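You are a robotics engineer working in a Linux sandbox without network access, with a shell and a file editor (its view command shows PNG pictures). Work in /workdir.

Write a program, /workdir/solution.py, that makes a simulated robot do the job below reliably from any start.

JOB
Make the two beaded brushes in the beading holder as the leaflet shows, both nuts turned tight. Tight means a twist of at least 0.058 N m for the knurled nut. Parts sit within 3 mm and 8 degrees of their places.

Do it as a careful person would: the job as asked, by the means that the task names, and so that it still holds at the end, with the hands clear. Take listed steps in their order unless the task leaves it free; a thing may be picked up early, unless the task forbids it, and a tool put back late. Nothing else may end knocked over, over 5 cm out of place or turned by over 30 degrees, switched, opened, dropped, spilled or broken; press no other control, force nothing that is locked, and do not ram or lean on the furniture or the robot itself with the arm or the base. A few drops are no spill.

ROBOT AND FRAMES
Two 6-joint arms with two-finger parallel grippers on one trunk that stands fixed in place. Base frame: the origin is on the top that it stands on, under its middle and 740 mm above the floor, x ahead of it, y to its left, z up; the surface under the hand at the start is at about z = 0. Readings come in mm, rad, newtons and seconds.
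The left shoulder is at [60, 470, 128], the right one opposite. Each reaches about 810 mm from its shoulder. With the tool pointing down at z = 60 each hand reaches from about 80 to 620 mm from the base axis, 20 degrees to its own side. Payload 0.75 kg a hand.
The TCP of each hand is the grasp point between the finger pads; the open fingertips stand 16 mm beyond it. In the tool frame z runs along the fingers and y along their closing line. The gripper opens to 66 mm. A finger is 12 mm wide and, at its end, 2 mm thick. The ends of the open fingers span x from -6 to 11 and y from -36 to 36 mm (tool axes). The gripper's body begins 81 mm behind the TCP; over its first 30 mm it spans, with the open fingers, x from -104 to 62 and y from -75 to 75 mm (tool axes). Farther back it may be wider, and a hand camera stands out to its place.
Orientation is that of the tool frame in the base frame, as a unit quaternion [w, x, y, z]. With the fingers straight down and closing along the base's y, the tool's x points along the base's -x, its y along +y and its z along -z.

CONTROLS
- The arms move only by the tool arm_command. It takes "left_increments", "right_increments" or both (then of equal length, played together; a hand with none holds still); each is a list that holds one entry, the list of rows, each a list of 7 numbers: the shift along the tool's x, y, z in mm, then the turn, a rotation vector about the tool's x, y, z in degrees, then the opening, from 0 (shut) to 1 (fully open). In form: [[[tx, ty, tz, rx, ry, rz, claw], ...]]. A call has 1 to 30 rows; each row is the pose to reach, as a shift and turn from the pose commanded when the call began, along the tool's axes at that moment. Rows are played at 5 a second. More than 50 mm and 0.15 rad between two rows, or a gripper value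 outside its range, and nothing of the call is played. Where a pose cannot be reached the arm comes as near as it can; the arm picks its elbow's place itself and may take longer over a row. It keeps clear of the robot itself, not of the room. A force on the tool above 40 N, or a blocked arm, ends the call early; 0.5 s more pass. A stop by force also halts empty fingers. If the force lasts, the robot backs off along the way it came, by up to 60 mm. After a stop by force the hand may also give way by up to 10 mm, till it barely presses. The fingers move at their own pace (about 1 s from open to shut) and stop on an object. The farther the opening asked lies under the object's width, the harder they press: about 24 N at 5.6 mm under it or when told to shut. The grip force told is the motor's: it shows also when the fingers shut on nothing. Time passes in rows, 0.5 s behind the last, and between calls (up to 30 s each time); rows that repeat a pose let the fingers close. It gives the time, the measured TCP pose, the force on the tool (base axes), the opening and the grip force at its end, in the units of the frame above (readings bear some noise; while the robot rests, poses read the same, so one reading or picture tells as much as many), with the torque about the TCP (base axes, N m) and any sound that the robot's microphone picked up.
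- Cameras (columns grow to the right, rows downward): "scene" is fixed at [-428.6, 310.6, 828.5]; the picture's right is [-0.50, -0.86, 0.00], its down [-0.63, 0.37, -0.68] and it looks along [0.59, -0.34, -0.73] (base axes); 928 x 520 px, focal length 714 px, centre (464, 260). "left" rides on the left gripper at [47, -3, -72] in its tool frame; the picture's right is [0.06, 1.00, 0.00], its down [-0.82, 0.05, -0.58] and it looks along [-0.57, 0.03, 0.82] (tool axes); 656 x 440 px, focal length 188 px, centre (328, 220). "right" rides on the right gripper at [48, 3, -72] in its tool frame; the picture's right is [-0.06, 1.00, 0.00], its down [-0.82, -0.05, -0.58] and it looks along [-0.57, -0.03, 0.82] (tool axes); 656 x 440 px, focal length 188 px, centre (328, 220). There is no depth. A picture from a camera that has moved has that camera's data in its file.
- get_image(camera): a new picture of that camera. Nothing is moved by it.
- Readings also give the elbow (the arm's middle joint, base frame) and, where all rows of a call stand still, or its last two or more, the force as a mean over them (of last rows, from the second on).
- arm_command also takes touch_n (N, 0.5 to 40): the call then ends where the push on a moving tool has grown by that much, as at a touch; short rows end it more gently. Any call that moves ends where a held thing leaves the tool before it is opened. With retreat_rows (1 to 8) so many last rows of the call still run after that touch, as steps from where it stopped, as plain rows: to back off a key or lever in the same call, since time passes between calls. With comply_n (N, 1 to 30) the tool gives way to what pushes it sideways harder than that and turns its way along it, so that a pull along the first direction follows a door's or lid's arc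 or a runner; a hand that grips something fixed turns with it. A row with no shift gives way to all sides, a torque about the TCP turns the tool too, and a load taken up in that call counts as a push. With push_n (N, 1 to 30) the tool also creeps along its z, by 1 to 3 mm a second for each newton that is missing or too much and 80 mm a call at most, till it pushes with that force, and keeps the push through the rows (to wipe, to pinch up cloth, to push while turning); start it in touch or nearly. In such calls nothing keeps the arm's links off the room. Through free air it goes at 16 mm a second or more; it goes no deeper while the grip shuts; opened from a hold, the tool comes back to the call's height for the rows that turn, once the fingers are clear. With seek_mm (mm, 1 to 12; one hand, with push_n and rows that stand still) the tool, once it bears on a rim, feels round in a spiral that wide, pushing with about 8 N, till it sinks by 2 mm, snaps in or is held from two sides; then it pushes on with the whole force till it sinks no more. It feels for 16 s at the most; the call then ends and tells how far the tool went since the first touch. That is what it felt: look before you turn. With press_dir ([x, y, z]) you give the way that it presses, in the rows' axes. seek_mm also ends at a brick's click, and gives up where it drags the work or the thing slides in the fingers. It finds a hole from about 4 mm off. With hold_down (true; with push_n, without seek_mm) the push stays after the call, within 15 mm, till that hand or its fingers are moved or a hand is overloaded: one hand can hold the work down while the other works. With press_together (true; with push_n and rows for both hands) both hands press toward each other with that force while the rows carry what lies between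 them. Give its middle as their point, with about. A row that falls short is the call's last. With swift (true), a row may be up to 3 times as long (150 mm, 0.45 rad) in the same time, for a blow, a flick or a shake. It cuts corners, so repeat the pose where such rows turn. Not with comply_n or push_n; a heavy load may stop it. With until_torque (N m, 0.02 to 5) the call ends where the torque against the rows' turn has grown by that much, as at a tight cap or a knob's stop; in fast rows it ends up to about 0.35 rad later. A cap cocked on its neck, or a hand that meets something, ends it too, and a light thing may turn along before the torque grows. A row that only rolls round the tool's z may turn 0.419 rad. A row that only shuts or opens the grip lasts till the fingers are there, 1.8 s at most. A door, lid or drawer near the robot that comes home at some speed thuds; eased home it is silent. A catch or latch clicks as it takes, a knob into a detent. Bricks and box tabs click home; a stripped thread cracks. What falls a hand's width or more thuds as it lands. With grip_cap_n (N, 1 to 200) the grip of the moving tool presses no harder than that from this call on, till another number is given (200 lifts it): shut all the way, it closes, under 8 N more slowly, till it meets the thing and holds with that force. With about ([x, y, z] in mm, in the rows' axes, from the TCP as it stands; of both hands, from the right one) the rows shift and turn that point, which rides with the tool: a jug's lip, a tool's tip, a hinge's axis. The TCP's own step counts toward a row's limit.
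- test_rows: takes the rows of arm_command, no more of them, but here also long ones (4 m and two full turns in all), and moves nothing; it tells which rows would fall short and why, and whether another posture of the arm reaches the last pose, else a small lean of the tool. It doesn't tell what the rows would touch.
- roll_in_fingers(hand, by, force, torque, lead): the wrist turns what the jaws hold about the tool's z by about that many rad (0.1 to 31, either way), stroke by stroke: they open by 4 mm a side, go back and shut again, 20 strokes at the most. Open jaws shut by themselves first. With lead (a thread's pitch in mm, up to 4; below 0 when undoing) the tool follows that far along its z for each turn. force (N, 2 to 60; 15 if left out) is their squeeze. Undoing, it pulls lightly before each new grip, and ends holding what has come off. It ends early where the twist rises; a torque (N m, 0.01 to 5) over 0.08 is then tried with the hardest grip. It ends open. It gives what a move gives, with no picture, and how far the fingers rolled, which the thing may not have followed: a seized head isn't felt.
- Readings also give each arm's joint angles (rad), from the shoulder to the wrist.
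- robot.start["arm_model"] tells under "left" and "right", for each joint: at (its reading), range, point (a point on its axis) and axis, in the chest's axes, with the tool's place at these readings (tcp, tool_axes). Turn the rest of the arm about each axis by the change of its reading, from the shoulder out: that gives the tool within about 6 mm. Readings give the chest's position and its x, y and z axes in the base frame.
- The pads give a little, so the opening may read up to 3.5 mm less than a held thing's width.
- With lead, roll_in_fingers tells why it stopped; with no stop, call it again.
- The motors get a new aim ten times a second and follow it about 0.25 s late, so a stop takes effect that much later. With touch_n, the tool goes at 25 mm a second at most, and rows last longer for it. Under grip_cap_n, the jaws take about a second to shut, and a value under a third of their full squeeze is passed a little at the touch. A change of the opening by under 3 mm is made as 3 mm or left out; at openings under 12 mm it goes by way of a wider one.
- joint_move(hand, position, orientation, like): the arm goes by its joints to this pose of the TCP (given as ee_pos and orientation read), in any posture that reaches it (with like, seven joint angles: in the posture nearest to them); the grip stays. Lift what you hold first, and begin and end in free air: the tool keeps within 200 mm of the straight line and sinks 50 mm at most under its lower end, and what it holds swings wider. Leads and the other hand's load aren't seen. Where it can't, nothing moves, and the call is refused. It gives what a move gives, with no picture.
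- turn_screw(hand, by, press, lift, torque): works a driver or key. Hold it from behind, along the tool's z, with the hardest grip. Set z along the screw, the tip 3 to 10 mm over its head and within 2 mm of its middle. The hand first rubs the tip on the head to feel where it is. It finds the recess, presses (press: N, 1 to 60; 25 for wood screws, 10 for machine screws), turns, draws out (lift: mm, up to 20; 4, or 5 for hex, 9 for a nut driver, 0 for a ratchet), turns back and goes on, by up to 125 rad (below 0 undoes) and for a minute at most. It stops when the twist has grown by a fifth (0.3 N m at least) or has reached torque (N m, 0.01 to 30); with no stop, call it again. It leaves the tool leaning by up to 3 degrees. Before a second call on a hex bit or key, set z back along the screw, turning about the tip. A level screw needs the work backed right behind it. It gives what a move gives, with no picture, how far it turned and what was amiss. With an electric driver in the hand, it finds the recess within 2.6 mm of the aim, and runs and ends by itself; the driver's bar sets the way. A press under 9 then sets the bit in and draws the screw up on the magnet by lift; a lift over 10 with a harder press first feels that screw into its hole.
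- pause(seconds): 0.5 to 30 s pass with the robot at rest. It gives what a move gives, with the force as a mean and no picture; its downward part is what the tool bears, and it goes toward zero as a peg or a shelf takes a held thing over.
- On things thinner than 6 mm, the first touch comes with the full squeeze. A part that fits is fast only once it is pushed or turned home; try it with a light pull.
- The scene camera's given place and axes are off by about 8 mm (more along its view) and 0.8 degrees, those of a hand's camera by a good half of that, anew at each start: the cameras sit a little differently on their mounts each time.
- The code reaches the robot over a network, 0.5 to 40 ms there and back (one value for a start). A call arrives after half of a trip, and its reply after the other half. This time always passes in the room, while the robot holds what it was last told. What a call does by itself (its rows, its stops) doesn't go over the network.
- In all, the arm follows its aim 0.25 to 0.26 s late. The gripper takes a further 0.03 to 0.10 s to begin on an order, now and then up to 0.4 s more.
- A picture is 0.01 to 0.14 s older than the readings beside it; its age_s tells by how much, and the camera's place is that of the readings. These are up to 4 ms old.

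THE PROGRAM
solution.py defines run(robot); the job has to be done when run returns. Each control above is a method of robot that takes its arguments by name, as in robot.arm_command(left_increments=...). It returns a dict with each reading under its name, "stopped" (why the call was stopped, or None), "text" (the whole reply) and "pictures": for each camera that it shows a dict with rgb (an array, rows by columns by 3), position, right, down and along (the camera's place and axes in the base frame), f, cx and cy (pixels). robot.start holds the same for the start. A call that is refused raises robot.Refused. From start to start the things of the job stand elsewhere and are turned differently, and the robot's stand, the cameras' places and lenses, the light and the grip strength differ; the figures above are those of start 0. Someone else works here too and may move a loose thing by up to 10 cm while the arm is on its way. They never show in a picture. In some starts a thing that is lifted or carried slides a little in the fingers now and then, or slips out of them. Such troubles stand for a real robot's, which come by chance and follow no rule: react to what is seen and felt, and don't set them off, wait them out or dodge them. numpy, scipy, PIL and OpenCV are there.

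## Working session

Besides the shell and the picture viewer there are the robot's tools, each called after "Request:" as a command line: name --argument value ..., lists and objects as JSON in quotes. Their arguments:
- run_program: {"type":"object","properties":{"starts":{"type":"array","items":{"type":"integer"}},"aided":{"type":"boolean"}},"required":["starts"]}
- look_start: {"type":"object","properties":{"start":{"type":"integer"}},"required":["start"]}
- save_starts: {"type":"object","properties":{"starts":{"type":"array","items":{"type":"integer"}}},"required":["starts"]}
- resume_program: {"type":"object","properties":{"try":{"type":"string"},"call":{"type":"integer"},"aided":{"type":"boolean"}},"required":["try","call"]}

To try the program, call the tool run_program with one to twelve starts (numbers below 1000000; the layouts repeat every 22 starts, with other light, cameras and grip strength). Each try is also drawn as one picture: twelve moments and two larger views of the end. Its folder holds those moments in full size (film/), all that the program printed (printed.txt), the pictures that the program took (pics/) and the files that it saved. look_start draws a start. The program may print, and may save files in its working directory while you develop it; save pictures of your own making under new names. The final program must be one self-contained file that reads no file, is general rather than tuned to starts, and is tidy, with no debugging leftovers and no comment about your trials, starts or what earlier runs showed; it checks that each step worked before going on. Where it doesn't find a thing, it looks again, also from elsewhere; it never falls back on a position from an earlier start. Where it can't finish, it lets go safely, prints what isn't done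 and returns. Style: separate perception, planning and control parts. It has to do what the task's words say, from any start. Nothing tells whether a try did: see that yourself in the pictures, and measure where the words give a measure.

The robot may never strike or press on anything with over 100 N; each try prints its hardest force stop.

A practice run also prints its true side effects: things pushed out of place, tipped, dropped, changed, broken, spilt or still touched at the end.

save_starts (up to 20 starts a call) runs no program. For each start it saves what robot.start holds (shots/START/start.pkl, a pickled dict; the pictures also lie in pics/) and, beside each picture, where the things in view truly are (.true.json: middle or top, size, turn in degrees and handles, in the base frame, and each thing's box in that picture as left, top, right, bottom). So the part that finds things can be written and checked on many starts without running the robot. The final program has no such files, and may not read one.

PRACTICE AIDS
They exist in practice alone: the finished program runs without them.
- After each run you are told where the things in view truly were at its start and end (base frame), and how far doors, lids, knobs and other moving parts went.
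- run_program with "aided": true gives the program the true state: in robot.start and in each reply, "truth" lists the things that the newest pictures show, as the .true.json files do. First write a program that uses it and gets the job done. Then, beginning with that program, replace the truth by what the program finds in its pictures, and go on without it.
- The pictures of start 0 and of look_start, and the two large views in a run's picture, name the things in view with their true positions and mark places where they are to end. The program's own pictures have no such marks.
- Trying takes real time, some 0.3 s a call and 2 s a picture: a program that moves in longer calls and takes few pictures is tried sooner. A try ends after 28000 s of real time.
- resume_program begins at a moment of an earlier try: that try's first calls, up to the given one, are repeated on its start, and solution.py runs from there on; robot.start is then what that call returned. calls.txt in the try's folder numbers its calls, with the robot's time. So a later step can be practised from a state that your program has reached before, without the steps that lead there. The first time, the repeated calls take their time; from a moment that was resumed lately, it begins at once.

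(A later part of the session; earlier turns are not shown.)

```bash
cd /workdir && ls && wc -l src/*.py && cat src/00_head.py src/10_facts.py
```

```text
build.py
calib.pkl
devhook.py
dv.py
e1.py
e2.py
e3.py
e4.py
e5.py
e6.py
e7.py
e8.py
fx.pkl
kin.pkl
load.py
old
pics
plot.py
runs
sheet.py
shots
solution.py
src
start0
t1.py
t10.py
t11.py
t12.py
t13.py
t14.py
t15.py
t2.py
t3.py
t4.py
t5.py
t6.py
t7.py
t8.py
t9.py
v
   170 src/00_head.py
   142 src/10_facts.py
   102 src/20_kinematics.py
   146 src/30_vision.py
   216 src/32_station.py
   278 src/34_parts.py
   151 src/36_stock.py
    78 src/38_layout.py
   177 src/40_paths.py
   153 src/42_grasps.py
   172 src/44_planner.py
   191 src/50_control.py
    98 src/60_bench.py
   103 src/62_finder.py
   164 src/64_handling.py
    75 src/66_nut.py
    93 src/68_job.py
  2509 total
"""Makes the two beaded brushes in the beading holder.

Parts of this file:
  GEOMETRY    poses and simple solids
  FACTS       sizes of the things, and the leaflet's recipe
  KINEMATICS  the arm's model and its calibration
  PERCEPTION  finding the station, the leaflet, the parts and what a hand holds
  PLANNING    clearance, paths and grasps
  CONTROL     moving the arms
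  JOB         the steps of the leaflet, each one checked

Lengths are in mm and angles in rad. A pose is a 4 x 4 matrix; most functions take stacks of them.
"""
import itertools
from copy import copy
from dataclasses import dataclass, field, replace
from functools import cached_property

import cv2
import numpy as np
from scipy import ndimage
from scipy.sparse.csgraph import dijkstra
from scipy.spatial.transform import Rotation


class Trouble(Exception):
    """A step has not worked."""


class Missing(Trouble):
    """A part can't be found."""


# ======================================================================================================
# GEOMETRY
# ======================================================================================================

X, Y, Z = 0, 1, 2
DEG = np.pi / 180
UP = np.array([0.0, 0.0, 1.0])


def shift(x=0.0, y=0.0, z=0.0):
    """The pose that is only shifted."""
    offset = np.stack(np.broadcast_arrays(x, y, z), axis=-1)
    pose = np.tile(np.eye(4), offset.shape[:-1] + (1, 1))
    pose[..., :3, 3] = offset
    return pose


def turn(axis, angle):
    """The pose that is only turned about the x, y or z axis."""
    pose = shift(np.zeros(np.shape(angle)))
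    i, j = (axis + 1) % 3, (axis + 2) % 3
    pose[..., i, i] = pose[..., j, j] = np.cos(angle)
    pose[..., j, i] = np.sin(angle)
    pose[..., i, j] = -np.sin(angle)
    return pose


def on_table(x, y, yaw, z=0.0):
    return shift(x, y, z) @ turn(Z, yaw)


def nudge(step):
    """The pose given by six numbers: a shift and a rotation vector."""
    step = np.asarray(step, float)
    pose = shift(step[..., 0], step[..., 1], step[..., 2])
    turns = Rotation.from_rotvec(step[..., 3:].reshape(-1, 3)).as_matrix()
    pose[..., :3, :3] = turns.reshape(step.shape[:-1] + (3, 3))
    return pose


def gap(first, second):
    """The six numbers that nudge the first pose into the second."""
    between = inverse(first) @ second
    turns = Rotation.from_matrix(between[..., :3, :3].reshape(-1, 3, 3)).as_rotvec()
    return np.concatenate([place(between), turns.reshape(between.shape[:-2] + (3,))], axis=-1)


def inverse(pose):
    result = np.array(pose)
    result[..., :3, :3] = np.swapaxes(pose[..., :3, :3], -1, -2)
    result[..., :3, 3] = -np.einsum("...ij,...j->...i", result[..., :3, :3], place(pose))
    return result


def place(pose):
    return pose[..., :3, 3]


def axis_of(pose, axis):
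    return pose[..., :3, axis]


def carry(pose, points):
    """Points that are given in the frame of a pose, in the frame that the pose is given in."""
    return np.asarray(points, float) @ np.swapaxes(pose[..., :3, :3], -1, -2) + place(pose)[..., None, :]


def length(vectors):
    return np.linalg.norm(vectors, axis=-1)


def unit(vectors):
    return vectors / np.maximum(length(vectors), 1e-9)[..., None]


def wrap(angle, period=2 * np.pi):
    return (angle + period / 2) % period - period / 2


def heading(vectors):
    return np.arctan2(vectors[..., 1], vectors[..., 0])


def slant(vectors):
    """The angle between unit vectors and the vertical."""
    return np.arccos(np.clip(vectors[..., 2], -1, 1))


def pointing(position, direction):
    """A pose whose z axis has this direction and whose y axis is level."""
    return on_table(*position[:2], heading(direction), position[2]) @ turn(Y, slant(unit(direction)))


def grid(*axes):
    """All combinations of the given values, one in each row."""
    return np.stack(np.meshgrid(*map(np.atleast_1d, axes), indexing="ij"), axis=-1).reshape(-1, len(axes)) * 1.0


def slopes(function, values, step=1e-4):
    """The value of a function that takes stacks of vectors, and its Jacobian."""
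    results = function(values + np.vstack([np.zeros(len(values)), step * np.eye(len(values))]))
    return results[0], np.moveaxis(results[1:] - results[0], 0, -1) / step


@dataclass
class Solid:
    """A box, or a cylinder about its z axis, given by its middle and its half sizes."""
    name: str
    pose: np.ndarray
    half: tuple
    round: bool = False

    def moved(self, pose):
        return replace(self, pose=pose @ self.pose)


def block(name, x, y, size, bottom=0.0):
    return Solid(name, shift(x, y, bottom + size[2] / 2), tuple(np.divide(size, 2)))


def cylinder(name, start, end, radius):
    start, end = np.array(start, float), np.array(end, float)
    return Solid(name, pointing((start + end) / 2, end - start), (radius, radius, length(end - start) / 2), True)


def distances(solids, points):
    """How far the points lie outside each solid; the solids run along the last axis."""
    inward = inverse(np.array([solid.pose for solid in solids])).astype(np.float32)
    half = np.array([solid.half for solid in solids], np.float32)
    is_round = np.array([solid.round for solid in solids])
    flat = np.asarray(points, np.float32).reshape(-1, 3)
    x, y, z = (np.abs(flat @ inward[:, k, :3].T + inward[:, k, 3]) for k in (X, Y, Z))
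    x[:, is_round], y[:, is_round] = np.sqrt(x[:, is_round] ** 2 + y[:, is_round] ** 2), 0
    x, y, z = x - half[:, X], y - half[:, Y], z - half[:, Z]
    outside = np.sqrt(np.maximum(x, 0) ** 2 + np.maximum(y, 0) ** 2 + np.maximum(z, 0) ** 2)
    inside = np.minimum(np.maximum(np.maximum(x, y), z), 0)
    return (outside + inside).reshape(np.shape(points)[:-1] + (len(solids),))
# ======================================================================================================
# FACTS
# ======================================================================================================

# The station: the holder, the pin board and the brush rest. Its frame lies on the table under the
# holder's middle; seen from the holder's label, x points away and y to the left.
HOLDER_TOP = 67.6
HOLDER = block("holder", 0, 0, (59.8, 169.7, HOLDER_TOP))
BOARD = block("board", 0, 275, (109.6, 269.2, 8))
REST = block("rest", 12.3, -235, (144.8, 149.7, 5.2))
WOODWORK = (HOLDER, BOARD, REST)
SOCKET_SIZE = (16.8, 27.8)
SOCKET_Y = {"left": 42.0, "right": -42.0}
FITTINGS = (
    [block("bracket", 0, y, (22, 20, 6)) for y in (-95, 95)]
    + [cylinder("pin", (x, 275 + y, 8), (x, 275 + y, 17), 1.5) for x, y in grid((-29, 29), np.arange(-108, 109, 54))]
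    + [block("notch", 53, y, (10, 18, 28)) for y in (-197, -273)]
)

# The leaflet stands like an easel. Its frame lies under its middle, and its face looks toward -x.
LEAFLET_WIDTH, LEAFLET_DEPTH, LEAFLET_HEIGHT, LEAFLET_LEAN = 420.0, 193.0, 265.0, 26 * DEG
LEAFLET_SLOPE = LEAFLET_HEIGHT / np.cos(LEAFLET_LEAN)
LEAFLET_FOOT = shift(-LEAFLET_DEPTH / 2) @ turn(Y, LEAFLET_LEAN)
LEAFLET = (
    Solid("leaflet", LEAFLET_FOOT @ shift(10, 0, LEAFLET_SLOPE / 2), (10, LEAFLET_WIDTH / 2, LEAFLET_SLOPE / 2)),
    block("leaflet", 62, 0, (70, LEAFLET_WIDTH, LEAFLET_HEIGHT)),
    block("leaflet", 20, 0, (130, LEAFLET_WIDTH, 100)),
)

# The robot's own post, in the base frame, and the foot of an arm, about its shoulder.
POST = (
    cylinder("post", (0, 0, 0), (0, 0, 36), 51),
    cylinder("post", (3, 0, 0), (3, 0, 100), 38),
    cylinder("post", (10, 0, 90), (-160, 0, 570), 21),
)
ARM_FOOT = (
    cylinder("foot", (0, 0, 0), (0, 0, 25), 110),
    cylinder("foot", (0, 0, 0), (0, 0, 85), 98),
    cylinder("foot", (0, 0, 0), (0, 0, 155), 62),
    block("foot", -130, 0, (130, 96, 55)),
)

FULL_OPENING = 66.0
FINGERTIP = np.array([4.0, 0.0, 16.0])


def rings(*profile, squash=1.0):
    """Corners of a turned body about z, from pairs of radius and z; squash narrows it along x."""
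    angles = np.linspace(0, 2 * np.pi, 28, endpoint=False)
    return np.vstack([np.c_[r * squash * np.cos(angles), r * np.sin(angles), np.full(len(angles), z)] for r, z in profile])


@dataclass(frozen=True, eq=False)
class Shape:
    """A thing made of convex pieces, with its bore or rod along z. Width is what the fingers span;
    mouths are the ends of z at which a bore opens."""
    width: float
    height: float
    pieces: tuple
    mouths: tuple = (-1, 1)

    @cached_property
    def corners(self):
        return np.vstack(self.pieces)

    def reach_down(self, pose):
        """How far it reaches below its frame's origin."""
        return -(pose[..., 2, :3] @ self.corners.T).min(axis=-1)

    def resting(self, turns, x, y, floor):
        """Poses, turned like these, in which it touches a level floor."""
        return shift(x, y, floor + self.reach_down(turns)) @ turns


ROUND = Shape(21, 18, (rings(*[(np.sqrt(10.4 ** 2 - z ** 2), z) for z in np.linspace(-9, 9, 11)]),))
DISC = Shape(24, 10, (rings((10.6, -5), (11.8, -3.4), (11.8, 3.4), (10.6, 5)),))
BARREL = Shape(17, 20, (rings(*[(8.5 - 0.022 * z ** 2, z) for z in np.linspace(-10, 10, 7)]),))
CUBE = Shape(16, 16, (np.vstack([grid(*[(-h, h) for h in half]) for half in np.eye(3) + 6.9]),))
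NUT = Shape(17, 17, (rings((7.2, -8.5), (8.5, -5), (8.5, 4), (6.5, 8.5)),), mouths=(-1,))
BORE_RADIUS, BORE_MOUTH_DEPTH = 2.7, 1.0

# A brush's frame has the rod along z and the head wide along y; in a socket it is level with the holder's top.
COLLAR_TOP, ROD_TIP, HEAD_LENGTH = 4.4, 76.0, 59.0
BRISTLES = rings((12.8, -26.5), (13.3, -42), (11.5, -52), (7.5, -57), (3, -HEAD_LENGTH), squash=0.58)
FERRULE = rings((13.2, -26.5), (13.2, 1.4), squash=0.6)
COLLAR = rings((13.5, 1.4), (13.5, COLLAR_TOP))
ROD = rings((2, COLLAR_TOP), (2, ROD_TIP))
BRUSH = Shape(4, ROD_TIP + HEAD_LENGTH, (BRISTLES, FERRULE, COLLAR, ROD), mouths=())
BRISTLES_MIDDLE = -41.0
BRUSH_LYING = turn(Y, 83 * DEG)
CRADLES = shift(-1.5, np.array([-197, -273]), 26) @ turn(Y, np.pi / 2)
SOCKET_PLAY = 11 * DEG

TIGHT_TWIST = 0.058
WRIST_STIFFNESS = 1.2

# Tints as ranges of hue (degrees) and of strength, measured from the table's colour; see chroma().
TINTS = {
    "wood": ((-47, -19), (0.24, 0.57)), "pale": ((-8, 75), (0.09, 0.3)), "golden": ((-88, -49), (0.33, 2)),
    "pink": ((11, 34), (0.33, 0.9)), "purple": ((45, 75), (0.38, 2)), "blue": ((95, 130), (0.35, 2)),
    "teal": ((155, 195), (0.3, 2)), "green": ((-145, -110), (0.3, 2)), "red": ((-12, 9), (0.7, 2)),
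    "brown": ((-19, 2), (0.27, 0.5)),
}


@dataclass(frozen=True, eq=False)
class Kind:
    """A sort of loose thing, with a tint for each piece of its shape."""
    name: str
    shape: Shape
    tints: tuple

    @property
    def tint(self):
        return self.tints[0]


KINDS = {name: Kind(name, shape, tuple(tints.split())) for name, shape, tints in (
    ("pink round bead", ROUND, "pink"), ("blue round bead", ROUND, "blue"), ("red round bead", ROUND, "red"),
    ("gold disc bead", DISC, "golden"), ("silver disc bead", DISC, "pale"),
    ("white cube bead", CUBE, "pale"), ("teal cube bead", CUBE, "teal"), ("green cube bead", CUBE, "green"),
    ("purple barrel bead", BARREL, "purple"), ("yellow barrel bead", BARREL, "golden"),
    ("knurled nut", NUT, "golden"),
    ("pink blush brush", BRUSH, "pink pale pale pale"), ("brown contour brush", BRUSH, "brown golden golden pale"))}

# The leaflet's steps: what goes into or onto each socket, from the bottom up. Cubes end square with the holder.
RECIPE = {side: [KINDS[name] for name in names] for side, names in {
    "left": ("pink blush brush", "pink round bead", "gold disc bead", "white cube bead", "purple barrel bead", "knurled nut"),
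    "right": ("brown contour brush", "teal cube bead", "yellow barrel bead", "silver disc bead", "blue round bead", "knurled nut"),
}.items()}
STEPS = [(side, level) for level in range(len(RECIPE["left"])) for side in RECIPE]


def stack_height(side, level):
    """How high the parts below a level reach over the holder's top."""
    return COLLAR_TOP + sum(kind.shape.height for kind in RECIPE[side][1:level])


def seat(side, level):
    """Where a part belongs, in the station's frame."""
    height = stack_height(side, level) + RECIPE[side][level].shape.height / 2 if level else 0.0
    return shift(0, SOCKET_Y[side], HOLDER_TOP + height)
```

```bash
cd /workdir && cat src/50_control.py src/60_bench.py
```

```text
# ======================================================================================================
# CONTROL
# ======================================================================================================

class Interrupted(Trouble):
    """A move has ended before its goal."""


def reading_pose(reading, hand):
    pose = shift(*reading[f"{hand}_ee_pos"])
    pose[:3, :3] = Rotation.from_quat(np.roll(reading[f"{hand}_orientation"], -1)).as_matrix()
    return pose


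def timed(chain, postures, speed):
    """Rows along a dense path, at a share of the top speed, with a soft start and a soft end."""
    steps = gap(*(chain.tool(part) for part in (postures[:-1], postures[1:])))
    progress = np.r_[0, np.cumsum(np.maximum(length(steps[:, :3]) / 40, length(steps[:, 3:]) / 0.12) / speed + 1e-9)]
    count = int(np.ceil(progress[-1] + min(1.6, progress[-1])))
    pace = np.minimum(1, 0.35 * np.minimum(np.arange(count), np.arange(count)[::-1]) + 0.3)
    while progress[-1] > pace.sum():
        pace = np.insert(pace, len(pace) // 2, pace.max())
    marks = np.cumsum(pace) / pace.sum() * progress[-1]
    return np.stack([np.interp(marks, progress, column) for column in postures.T], axis=-1)


class Arm:
    """Moves one arm by its true joint angles. Each joint rests short of its aim, by its sag and by its
    friction against the way it last went; the aim leads by that much, and what is left is learnt."""
    SAG = np.array([0.0, 3.6e-3, 3.0e-3, 0.0, 0.0, 0.0])
    FRICTION = np.array([3.5e-3, 10e-3, 9e-3, 6e-3, 6e-3, 6e-3])
    LOADED_FRICTION = np.array([0.0, 1.3e-3, 1.0e-3, 0.0, 0.0, 0.0])
    STILL = 0.9e-3

    def __init__(self, robot, name):
        self.robot, self.name = robot, name
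        start = robot.start
        self.nominal = Chain(start["arm_model"][name], start["chest position"][Z])
        given_seat = inverse(reading_pose(start, name)) @ picture_pose(start["pictures"][name])
        self.calibration = Calibration(self.nominal, given_seat)
        self.chain = self.calibration.chain
        self.table_colour = None
        self.learnt = np.zeros((3, 6))
        self.way = np.zeros(6, int)
        self.take_reading(start)
        self.opening, self.load = self.width, NO_LOAD
        self.aim, self.aim_is_known = self.read, False

    def take_reading(self, reply):
        """The joint angles are refined by the TCP's place, which is told more finely."""
        self.reply = {key: value for key, value in reply.items() if key != "pictures"}
        joints = np.array(reply[f"{self.name}_joint angles"])[JOINTS]
        position, jacobian = slopes(lambda q: place(self.nominal.tool(q)), joints)
        self.read = joints + np.linalg.pinv(jacobian) @ (reply[f"{self.name}_ee_pos"] - position)
        self.width = reply[f"{self.name}_grip_width"]

    @property
    def joints(self):
        return self.read + self.calibration.error(self.read)

    @property
    def tool(self):
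        return self.chain.tool(self.joints)

    def call(self, control, **arguments):
        reply = getattr(self.robot, control)(**arguments)
        self.take_reading(reply)
        return reply

    def look(self):
        picture = self.robot.get_image(camera=self.name)["pictures"][self.name]
        view = View.of(picture, self.calibration.camera(self.read), self.table_colour)
        self.table_colour = view.table
        return view

    def lead(self, joints, way):
        weight = self.chain.weight(joints)
        friction = self.FRICTION + self.LOADED_FRICTION * np.abs(weight)
        return -self.SAG * weight + way * friction + self.learnt[way, np.arange(6)]

    def lose_aim(self):
        self.aim, self.aim_is_known = self.read, False
        self.way = np.zeros(6, int)

    def restore_aim(self):
        """In free air: commands a pose outright, so that increments count from a known one again."""
        if not self.aim_is_known:
            self.aim = self.read + self.lead(self.read, self.way)
            pose = self.nominal.tool(self.aim)
            self.call("joint_move", hand=self.name, position=place(pose).tolist(),
                      orientation=np.roll(Rotation.from_matrix(pose[:3, :3]).as_quat(), 1).tolist(),
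                      like=np.insert(self.aim, 2, 0.0).tolist())
            self.aim_is_known = True

    def increments(self, aims, base):
        steps = gap(self.chain.tool(base), self.chain.tool(aims))
        for before, step in zip(steps, steps[1:]):
            other_way = step[3:] - 2 * np.pi * unit(step[3:])
            step[3:] = min((step[3:], other_way), key=lambda spin: length(spin - before[3:]))
        claw = np.full(len(steps), np.clip(self.opening / FULL_OPENING, 0, 1))
        return {f"{self.name}_increments": [np.c_[steps[:, :3], steps[:, 3:] / DEG, claw].tolist()]}

    def send(self, aims, **options):
        """Plays rows of aims, each call of them within half a turn of its start."""
        aims = self.within_row_limits(aims)
        for part in np.array_split(aims, (len(aims) - 1) // 24 + 1):
            self.play(part, **options)

    def play(self, aims, **options):
        reply = self.call("arm_command", **self.increments(aims, self.aim), **options)
        self.aim = aims[-1]
        if reply["stopped"] or "out of reach" in reply["text"]:
            self.lose_aim()
            raise Interrupted(reply["stopped"] or "out of reach")

    def within_row_limits(self, aims):
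        rows = [self.aim]
        for aim in aims:
            step = gap(*self.chain.tool(np.array([rows[-1], aim])))
            count = int(max(length(step[:3]) / 47, length(step[3:]) / 0.14)) + 1
            rows.extend(np.linspace(rows[-1], aim, count + 1)[1:])
        return np.array(rows[1:])

    def follow(self, postures, learn=True, **options):
        """Plays one row for each posture. Leave learn off where the tool may touch something."""
        wanted = self.calibration.as_read(postures)
        ways, anchor, way = [], self.read.copy(), np.zeros(6, int)
        for row in wanted:
            moves = np.abs(row - anchor) > self.STILL
            way = np.where(moves, np.sign(row - anchor), way).astype(int)
            anchor = np.where(moves, row, anchor)
            ways.append(way)
        self.send(wanted + self.lead(wanted, np.array(ways)), **options)
        self.way = way
        if learn and self.aim_is_known:
            self.learnt[way, np.arange(6)] += np.clip(wanted[-1] - self.read, -0.012, 0.012) * np.abs(way) * (0.8 if len(postures) < 3 else 0.3)
            self.learnt[0] = self.learnt[1:].mean(axis=0)

    def travel(self, path, speed=1.0):
        self.restore_aim()
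        legs = [timed(self.chain, between(a, b, 4.0), speed) for a, b in zip(path, path[1:])]
        self.follow(np.vstack(legs))

    def glide(self, goal, speed=0.4, learn=True, **options):
        """Takes the tool straight to a pose."""
        postures = straight(self.chain, self.tool, goal)
        if np.isnan(postures).any() or np.abs(np.diff(postures, axis=0)).max() > 0.5:
            raise Interrupted("out of reach")
        self.follow(timed(self.chain, postures, speed), learn, **options)

    def miss(self, goal):
        """How far the fingertips are from where a pose puts them, in base axes."""
        return (carry(goal, [FINGERTIP]) - carry(self.tool, [FINGERTIP]))[0]

    def settle(self, goal, across=0.6, upright=1.5, tries=5):
        """Corrects the tool until it is at a pose; tells whether it got there."""
        for attempt in range(tries + 1):
            miss = self.miss(goal)
            if length(miss[:2]) <= across and abs(miss[Z]) <= upright:
                return True
            if attempt < tries:
                self.follow(self.chain.solve(goal)[None])
        return False

    def grip(self, opening, **options):
        """Sets the opening and waits for the fingers; gives the width that they come to."""
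        self.opening = opening
        self.send(self.aim[None], **options)
        return self.width

    @property
    def wrist(self):
        """The last joint's angle, counted clockwise as seen along the fingers."""
        return self.chain.mirror * self.read[5]

    def roll(self, angle, per_row=0.4, **options):
        """Turns the last joint alone, clockwise as seen along the fingers."""
        spin = np.zeros(6)
        spin[5] = self.chain.mirror * angle
        aims = np.linspace(self.aim, self.aim + spin, int(abs(angle) / per_row) + 2)[1:]
        self.way = np.where(spin == 0, self.way, np.sign(spin)).astype(int)
        self.play(aims, **options)

    def twist(self):
        """The torque that the tool meets against a clockwise turn, with the wrist's friction in it."""
        return -np.dot(self.reply[f"{self.name}_moment"], axis_of(self.tool, Z))

    def refuses(self, postures):
        """Whether the robot itself would fall short on a way through these postures."""
        aims = self.calibration.as_read(postures)
        return "fall short" in str(self.robot.test_rows(**self.increments(aims, self.aim)))
# ======================================================================================================
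# JOB: getting about and getting to know the table
# ======================================================================================================

# Along the station toward the arm, the TCP's height, the yaw from the arm's own heading, and the tilt.
CALIBRATION_VIEWS = [(along, height, yaw * DEG, tilt * DEG) for along, height, yaw, tilt in (
    (230, 210, 0, -10), (230, 150, 70, -15), (150, 160, 140, -10), (60, 170, 70, 5), (30, 180, 0, -5),
    (170, 130, 0, 25), (130, 150, -70, 10), (120, 170, -130, -10), (150, 150, 0, -30), (260, 80, 0, 0))]
VIEW_SHIFTS = np.array(sorted(grid((0, -30, 30, -60, 60), (0, -40, 40), (0, 30, 60, 100)), key=length))


class Bench:
    """The two arms and the layout. One arm moves at a time, while the other is parked."""

    def __init__(self, robot):
        self.robot = robot
        self.arms = {name: Arm(robot, name) for name in ("left", "right")}
        self.layout = self.planner = None

    def other(self, arm):
        return next(each for each in self.arms.values() if each is not arm)

    def space(self, arm):
        other = self.other(arm)
        solids = self.layout.solids() + arm_solids(other.chain, other.joints)
        return Space(arm.chain, solids, max(arm.opening, arm.width), arm.load)

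    def drive(self, arm, posture):
        path = plan_path(self.space(arm), arm.joints, posture) if np.isfinite(posture).all() else None
        if path is None:
            raise Interrupted(f"the {arm.name} arm finds no way")
        arm.travel(path, 0.8 if len(arm.load) else 1.0)

    def is_parked(self, arm):
        return length((arm.joints - parking(arm.chain)) * JOINT_LEVERS) < 60

    def park(self, arm):
        if not self.is_parked(arm):
            self.drive(arm, parking(arm.chain))

    def go(self, arm, posture):
        self.park(self.other(arm))
        self.drive(arm, posture)

    def rise(self, arm):
        """Draws the hand straight up until it has room, or as far as that helps."""
        lifts = shift(z=np.arange(0, 101, 10.0)) @ arm.tool
        room = self.space(arm).clearance(arm.chain.solve(lifts))
        arm.glide(lifts[np.argmax(np.minimum(room, 35))], 0.3, learn=False)

    def find_furniture(self):
        """Sets up the layout from the scene camera; tells whether the picture bore it out well."""
        picture = self.robot.get_image(camera="scene")["pictures"]["scene"]
        scene = View.of(picture, picture_pose(picture))
        station, station_support = find_station([scene])
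        leaflet, _ = find_leaflet(scene, station)
        self.layout = Layout(station, leaflet, [arm.chain.shoulder for arm in self.arms.values()])
        self.planner = Planner(self.layout, {name: arm.chain for name, arm in self.arms.items()})
        return station_support > 0.55

    def survey(self):
        """Finds the station and calibrates the arms on it; gives the pictures taken meanwhile."""
        if not self.find_furniture():
            for arm in self.arms.values():
                self.park(arm)
            if not self.find_furniture():
                raise Trouble("the holder can't be found")
        surveyor = Surveyor(self.layout.station, {name: arm.calibration for name, arm in self.arms.items()})
        shots = [(arm, *shot) for arm in self.arms.values() for shot in self.calibrate(arm, surveyor)]
        for arm, joints_read, view in shots:
            view.pose = arm.calibration.camera(joints_read)
        return [view for _, _, view in shots]

    def calibrate(self, arm, surveyor):
        """Looks at the station from several postures and yields the joints' readings with the pictures."""
        side = np.sign(carry(inverse(self.layout.station), [arm.chain.shoulder])[0, Y])
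        self.park(self.other(arm))
        for extra_height in (0, 40):
            for along, height, yaw, tilt in CALIBRATION_VIEWS:
                middle = carry(self.layout.station, [(0, side * along, height + extra_height)])[0]
                yaw = heading(middle - arm.chain.shoulder) + np.sign(arm.chain.shoulder[Y]) * yaw
                postures = arm.chain.solve(tool_down(middle + VIEW_SHIFTS, yaw, tilt))
                roomy = self.space(arm).clearance(postures) > 40
                if not roomy.any():
                    continue
                try:
                    self.drive(arm, postures[np.argmax(roomy)])
                except Interrupted:
                    continue
                view = arm.look()
                fix = fix_camera(view, *surveyor.expect(arm.name, arm.read), True)
                if fix:
                    surveyor.add(arm.name, arm.read, fix)
                    self.layout.station = surveyor.station()
                yield arm.read, view
            if surveyor.count(arm.name) >= 7:
                return
        raise Trouble(f"the {arm.name} camera can't make out the holder")
```

```bash
cd /workdir && cat src/62_finder.py src/64_handling.py
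```

```text
# ======================================================================================================
# JOB: looking for things
# ======================================================================================================

class Finder:
    """Keeps the stock up to date with the hands' cameras."""
    CLOSE, WIDE = 140.0, 200.0

    def __init__(self, bench, views):
        self.bench, self.layout, self.stock = bench, bench.layout, bench.layout.stock
        self.coverage = Coverage(self.layout)
        self.focus = place(self.layout.station)
        self.take_in(views)

    def take_in(self, views):
        screens = self.layout.screens()
        self.stock.update(views, self.layout.station, screens)
        for view in views:
            self.coverage.add(view, screens)

    def look_at(self, spot, distance, wanted_slant, earlier=()):
        """A picture of a spot from another side than the earlier views; None if no arm can take one."""
        options = []
        for name, arm in self.bench.arms.items():
            postures, costs = self.bench.planner.viewpoints(
                name, arm.opening, spot, distance, wanted_slant, [view.eye for view in earlier])
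            costs = costs + length((postures - arm.joints) * JOINT_LEVERS) / 60 + length(spot - arm.chain.shoulder) / 12
            options += [(cost, arm, posture) for cost, posture in zip(costs, postures)]
        for _, arm, posture in sorted(options, key=lambda option: option[0])[:12:4]:
            try:
                self.bench.go(arm, posture)
            except Interrupted:
                continue
            return arm.look()
        return None

    def inspect(self, thing):
        """Looks closely at what lies where a thing was seen, and enters that in its place."""
        tint, spot, views, showing, match = thing.kind.tint, thing.mark, [], [], None
        for wanted_slant in np.array((20, 35, 35)) * DEG:
            view = self.look_at(spot, self.CLOSE * (1.25 if thing.kind.shape is BRUSH else 1), wanted_slant, views)
            if view is None:
                break
            views.append(view)
            spot, is_shown = spot_of(view, tint, spot, self.layout.station, self.layout.screens())
            if is_shown:
                showing.append(view)
                match = identify(showing, tint, spot, self.layout.station)
            if is_certain(match, len(showing)) or (not showing and len(views) == 2):
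                break
        self.stock.forget(thing)
        if match:
            self.stock.enter(Thing(match.kind, match.pose, match.score, self.CLOSE, inspected=True))
        else:
            self.stock.refuted.append((tint, spot))
        self.take_in(views)
        return self.stock.at(match.pose) if match else None

    def search(self, radius=np.inf):
        """Takes one look at the unseen part of the table round the focus; tells whether any was left."""
        spot = self.coverage.next_spot(self.focus, radius)
        if spot is not None:
            view = self.look_at(spot, self.WIDE, 15 * DEG)
            self.take_in([view] if view else [])
            self.coverage.mark(spot, 25 if view else 60, True)
        return spot is not None

    def miss(self, spot):
        """Takes note that a thing has gone from a place, so that the search begins anew there."""
        self.focus = spot
        self.coverage.mark(spot, np.inf, False)
        self.stock.refuted.clear()

    def locate(self, kind):
        """A thing of this kind, just inspected."""
        for _ in range(2):
            for _ in range(70):
                candidates = self.stock.of_kind(kind) or self.stock.mistakable_for(kind)
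                if candidates:
                    thing = self.inspect(candidates[0])
                    if thing and thing.kind is kind:
                        return thing
                    if thing is None and candidates[0].inspected:
                        self.miss(candidates[0].middle)
                elif not self.search():
                    break
            self.miss(self.focus)
            for thing in self.stock.things:
                thing.inspected = False
        raise Missing(f"no {kind.name} can be found")

    def mounted(self, side, level, view=None):
        """The match of the part that belongs at this seat, if it is there; a picture at hand is tried first."""
        kind, pose, views = RECIPE[side][level], self.layout.seat(side, level), []
        for _ in range(3):
            view = view or self.look_at(place(pose) + (0, 0, kind.shape.height / 2 if level else COLLAR_TOP) + 6 * UP, 170, 30 * DEG, views)
            if view is None:
                break
            match = find_mounted(view, kind, pose)
            if match:
                return match
            views, view = views + [view], None
        return None
# ======================================================================================================
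# JOB: handling one thing
# ======================================================================================================

class Lost(Trouble):
    """A thing isn't where it was, or has left the fingers."""


PROBE_OFFSETS = [(0, 0)] + [(radius * np.cos(angle), radius * np.sin(angle)) for radius, angles in (
    (2.5, (0, 180, 90, 270)), (5, (0, 180, 45, 225, 135, 315))) for angle in np.array(angles) * DEG]


class Handling:
    """Takes a thing with one arm and brings it to a target."""

    def __init__(self, bench, finder, thing, transfer):
        self.bench, self.finder, self.layout = bench, finder, bench.layout
        self.thing, self.kind, self.shape = thing, thing.kind, thing.kind.shape
        self.arm, self.held, self.target = bench.arms[transfer.hand], transfer.held, transfer.target
        self.width = self.origin = None

    # ---- taking

    def take(self):
        arm, opening = self.arm, self.shape.width + FINGER_ROOM
        arm.opening = opening + 8
        self.bench.go(arm, arm.chain.solve(shift(z=HOVER) @ self.thing.pose @ inverse(self.held)))
        pose = self.confirm()
        take = pose @ inverse(self.held)
        space = self.bench.planner.space(arm.name, opening, self.thing)
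        if np.isinf(take_costs(space, take[None], self.layout.floor(place(pose))))[0] or arm.refuses(arm.chain.solve(take[None])):
            raise Interrupted("the way down isn't free")
        arm.opening = opening
        arm.glide(shift(z=12) @ take)
        arm.settle(shift(z=12) @ take, 1.2, 3.0, tries=2)
        arm.glide(take, 0.2)
        if not arm.settle(take, 1.0, 1.0, tries=3) and length(arm.miss(take)) > 3:
            raise Interrupted("the fingers don't get down beside it")
        self.held, self.origin = as_gripped(self.held, inverse(arm.tool) @ pose), pose
        self.layout.stock.forget(self.thing)
        self.width = arm.grip(0.0)
        if not max(self.shape.width - 8, 1) < self.width < self.shape.width + 8:
            raise Lost(f"the fingers have missed the {self.kind.name}")
        arm.load = load_balls(self.shape, self.held)
        arm.look()
        arm.glide(shift(z=HOVER) @ take)
        self.check()

    def confirm(self):
        """The thing's pose as the last look before the grasp shows it."""
        view, thing = self.arm.look(), self.thing
        match = find_again(view, thing.kind, thing.pose, self.layout.floor(thing.middle))
        if match is None:
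            self.layout.stock.forget(thing)
        self.finder.take_in([view])
        if match is None:
            raise Lost(f"the {thing.kind.name} isn't where it was")
        thing.pose = match.pose
        return match.pose

    @property
    def is_holding(self):
        return self.width is not None and self.arm.opening == 0 and self.arm.width > 0.45 * self.width > 0.4

    def check(self):
        """Makes sure that the thing is still held, and follows it where it has slid."""
        if not self.is_holding:
            raise Lost(f"the {self.kind.name} has slipped out of the fingers")
        self.held = find_held(self.arm.look().seen_from(self.arm.tool), self.kind, self.held)
        self.arm.load = load_balls(self.shape, self.held)

    # ---- bringing

    def best_put(self, wrist=None):
        """The tool's pose at the target for the thing as it is held, with the wrist near an angle."""
        arm = self.arm
        space = self.bench.planner.space(arm.name, self.shape.width + RELEASE_ROOM, self.target.side)
        puts, costs = self.target.puts(space, self.held)
        turns = np.abs(np.nan_to_num(arm.chain.mirror * arm.chain.solve(puts)[:, 5]) - (arm.wrist if wrist is None else wrist))
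        if np.isinf(costs.min()):
            raise Trouble(f"the {self.kind.name} lies badly in the fingers")
        return puts[np.argmin(costs + turns * (1.5 if wrist is None else 40))]

    def bring(self, wrist=None):
        """Carries the thing to the top of the straight way down and gives the tool's pose at its end."""
        for _ in range(4):
            put, held = self.best_put(wrist), self.held
            self.bench.go(self.arm, self.arm.chain.solve(shift(z=self.target.descent) @ put))
            self.check()
            if length(gap(held, self.held)[3:]) < 5 * DEG:
                return put @ held @ inverse(self.held)
        raise Trouble(f"the {self.kind.name} keeps sliding in the fingers")

    def let_go(self, put):
        """Opens the fingers and draws them straight up."""
        self.arm.grip(self.width + RELEASE_ROOM + (8 if self.shape is BRUSH else 1))
        self.arm.load = NO_LOAD
        self.arm.glide(shift(z=self.target.descent + 5) @ put, 0.5)

    def set_down(self):
        put = self.bring()
        self.arm.glide(shift(z=8) @ put)
        self.arm.glide(shift(z=0.3) @ put, 0.15, learn=False)
        if not self.is_holding:
            raise Lost(f"the {self.kind.name} has slipped out of the fingers")
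        self.let_go(put)
        self.layout.stock.enter(Thing(self.kind, put @ self.held, 1.0, Finder.CLOSE, inspected=True))

    def feel_in(self, put, mouth, depth, least):
        """Lowers the thing by a depth past the height at which it meets the socket or the rod, at one
        place after another, till it sinks in by the least depth. Gives the put that is in line."""
        arm, forward = self.arm, turn(Z, heading(np.cross(axis_of(put, Y), UP)))
        for number, offset in enumerate(PROBE_OFFSETS):
            held = self.held
            if number:
                arm.glide(shift(z=mouth + 7) @ aim, 0.2, learn=False)
                self.check()
                put = put @ held @ inverse(self.held)
            aim = shift(*place(forward @ shift(*offset))) @ put
            arm.glide(shift(z=mouth + 6) @ aim, 0.2)
            arm.settle(shift(z=mouth + 6) @ aim)
            arm.glide(shift(z=mouth - depth) @ aim, 0.1, learn=False)
            if not self.is_holding:
                raise Lost(f"the {self.kind.name} has slipped out of the fingers")
            if depth + arm.miss(shift(z=mouth - depth) @ aim)[Z] > least:
                return aim
        arm.glide(shift(z=self.target.descent) @ put, 0.3, learn=False)
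        raise Trouble(f"the {self.kind.name} doesn't go in")

    def slide_home(self, put, speed=0.25):
        self.arm.glide(put, speed, learn=False)
        if self.arm.miss(put)[Z] < -7:
            self.arm.glide(shift(z=self.target.descent) @ put, 0.3, learn=False)
            raise Trouble(f"the {self.kind.name} sticks on its way down")
        self.let_go(put)

    def mount(self, side, level):
        """Puts a brush into its socket, slides a bead down its rod, or starts a nut on it."""
        if self.shape is BRUSH:
            self.slide_home(shift(z=-0.5) @ self.feel_in(self.bring(), HEAD_LENGTH, 22, 15))
            return
        tip = ROD_TIP - stack_height(side, level)
        if self.shape is not NUT:
            self.slide_home(shift(z=0.5) @ self.feel_in(self.bring(), tip, 9, 5))
            return
        put = self.bring(wrist=-STROKE / 2)
        if slant(-axis_of(put, Z)) > 4 * DEG or length(place(self.held)[:2]) > 2.5:
            raise Trouble("the nut lies askew in the fingers")
        put = self.feel_in(put, tip, 7, 3.2)
        self.arm.roll(STROKE / 2 - self.arm.wrist, 0.25)
        self.let_go(shift(z=tip - 5) @ self.arm.chain.tool(np.r_[self.arm.chain.solve(put)[:5], self.arm.joints[5]]))

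    # ---- after a trouble

    def back_off(self):
        """Raises the hand, and puts the thing down in a free place if it is still held."""
        arm = self.arm
        if not self.is_holding:
            arm.load = NO_LOAD
            arm.grip(max(arm.opening, self.shape.width + RELEASE_ROOM))
        self.bench.rise(arm)
        if self.is_holding:
            self.target = self.bench.planner.refuge(arm.name, self.kind, self.held, arm.tool, self.finder.coverage.shown)
            self.set_down()
```

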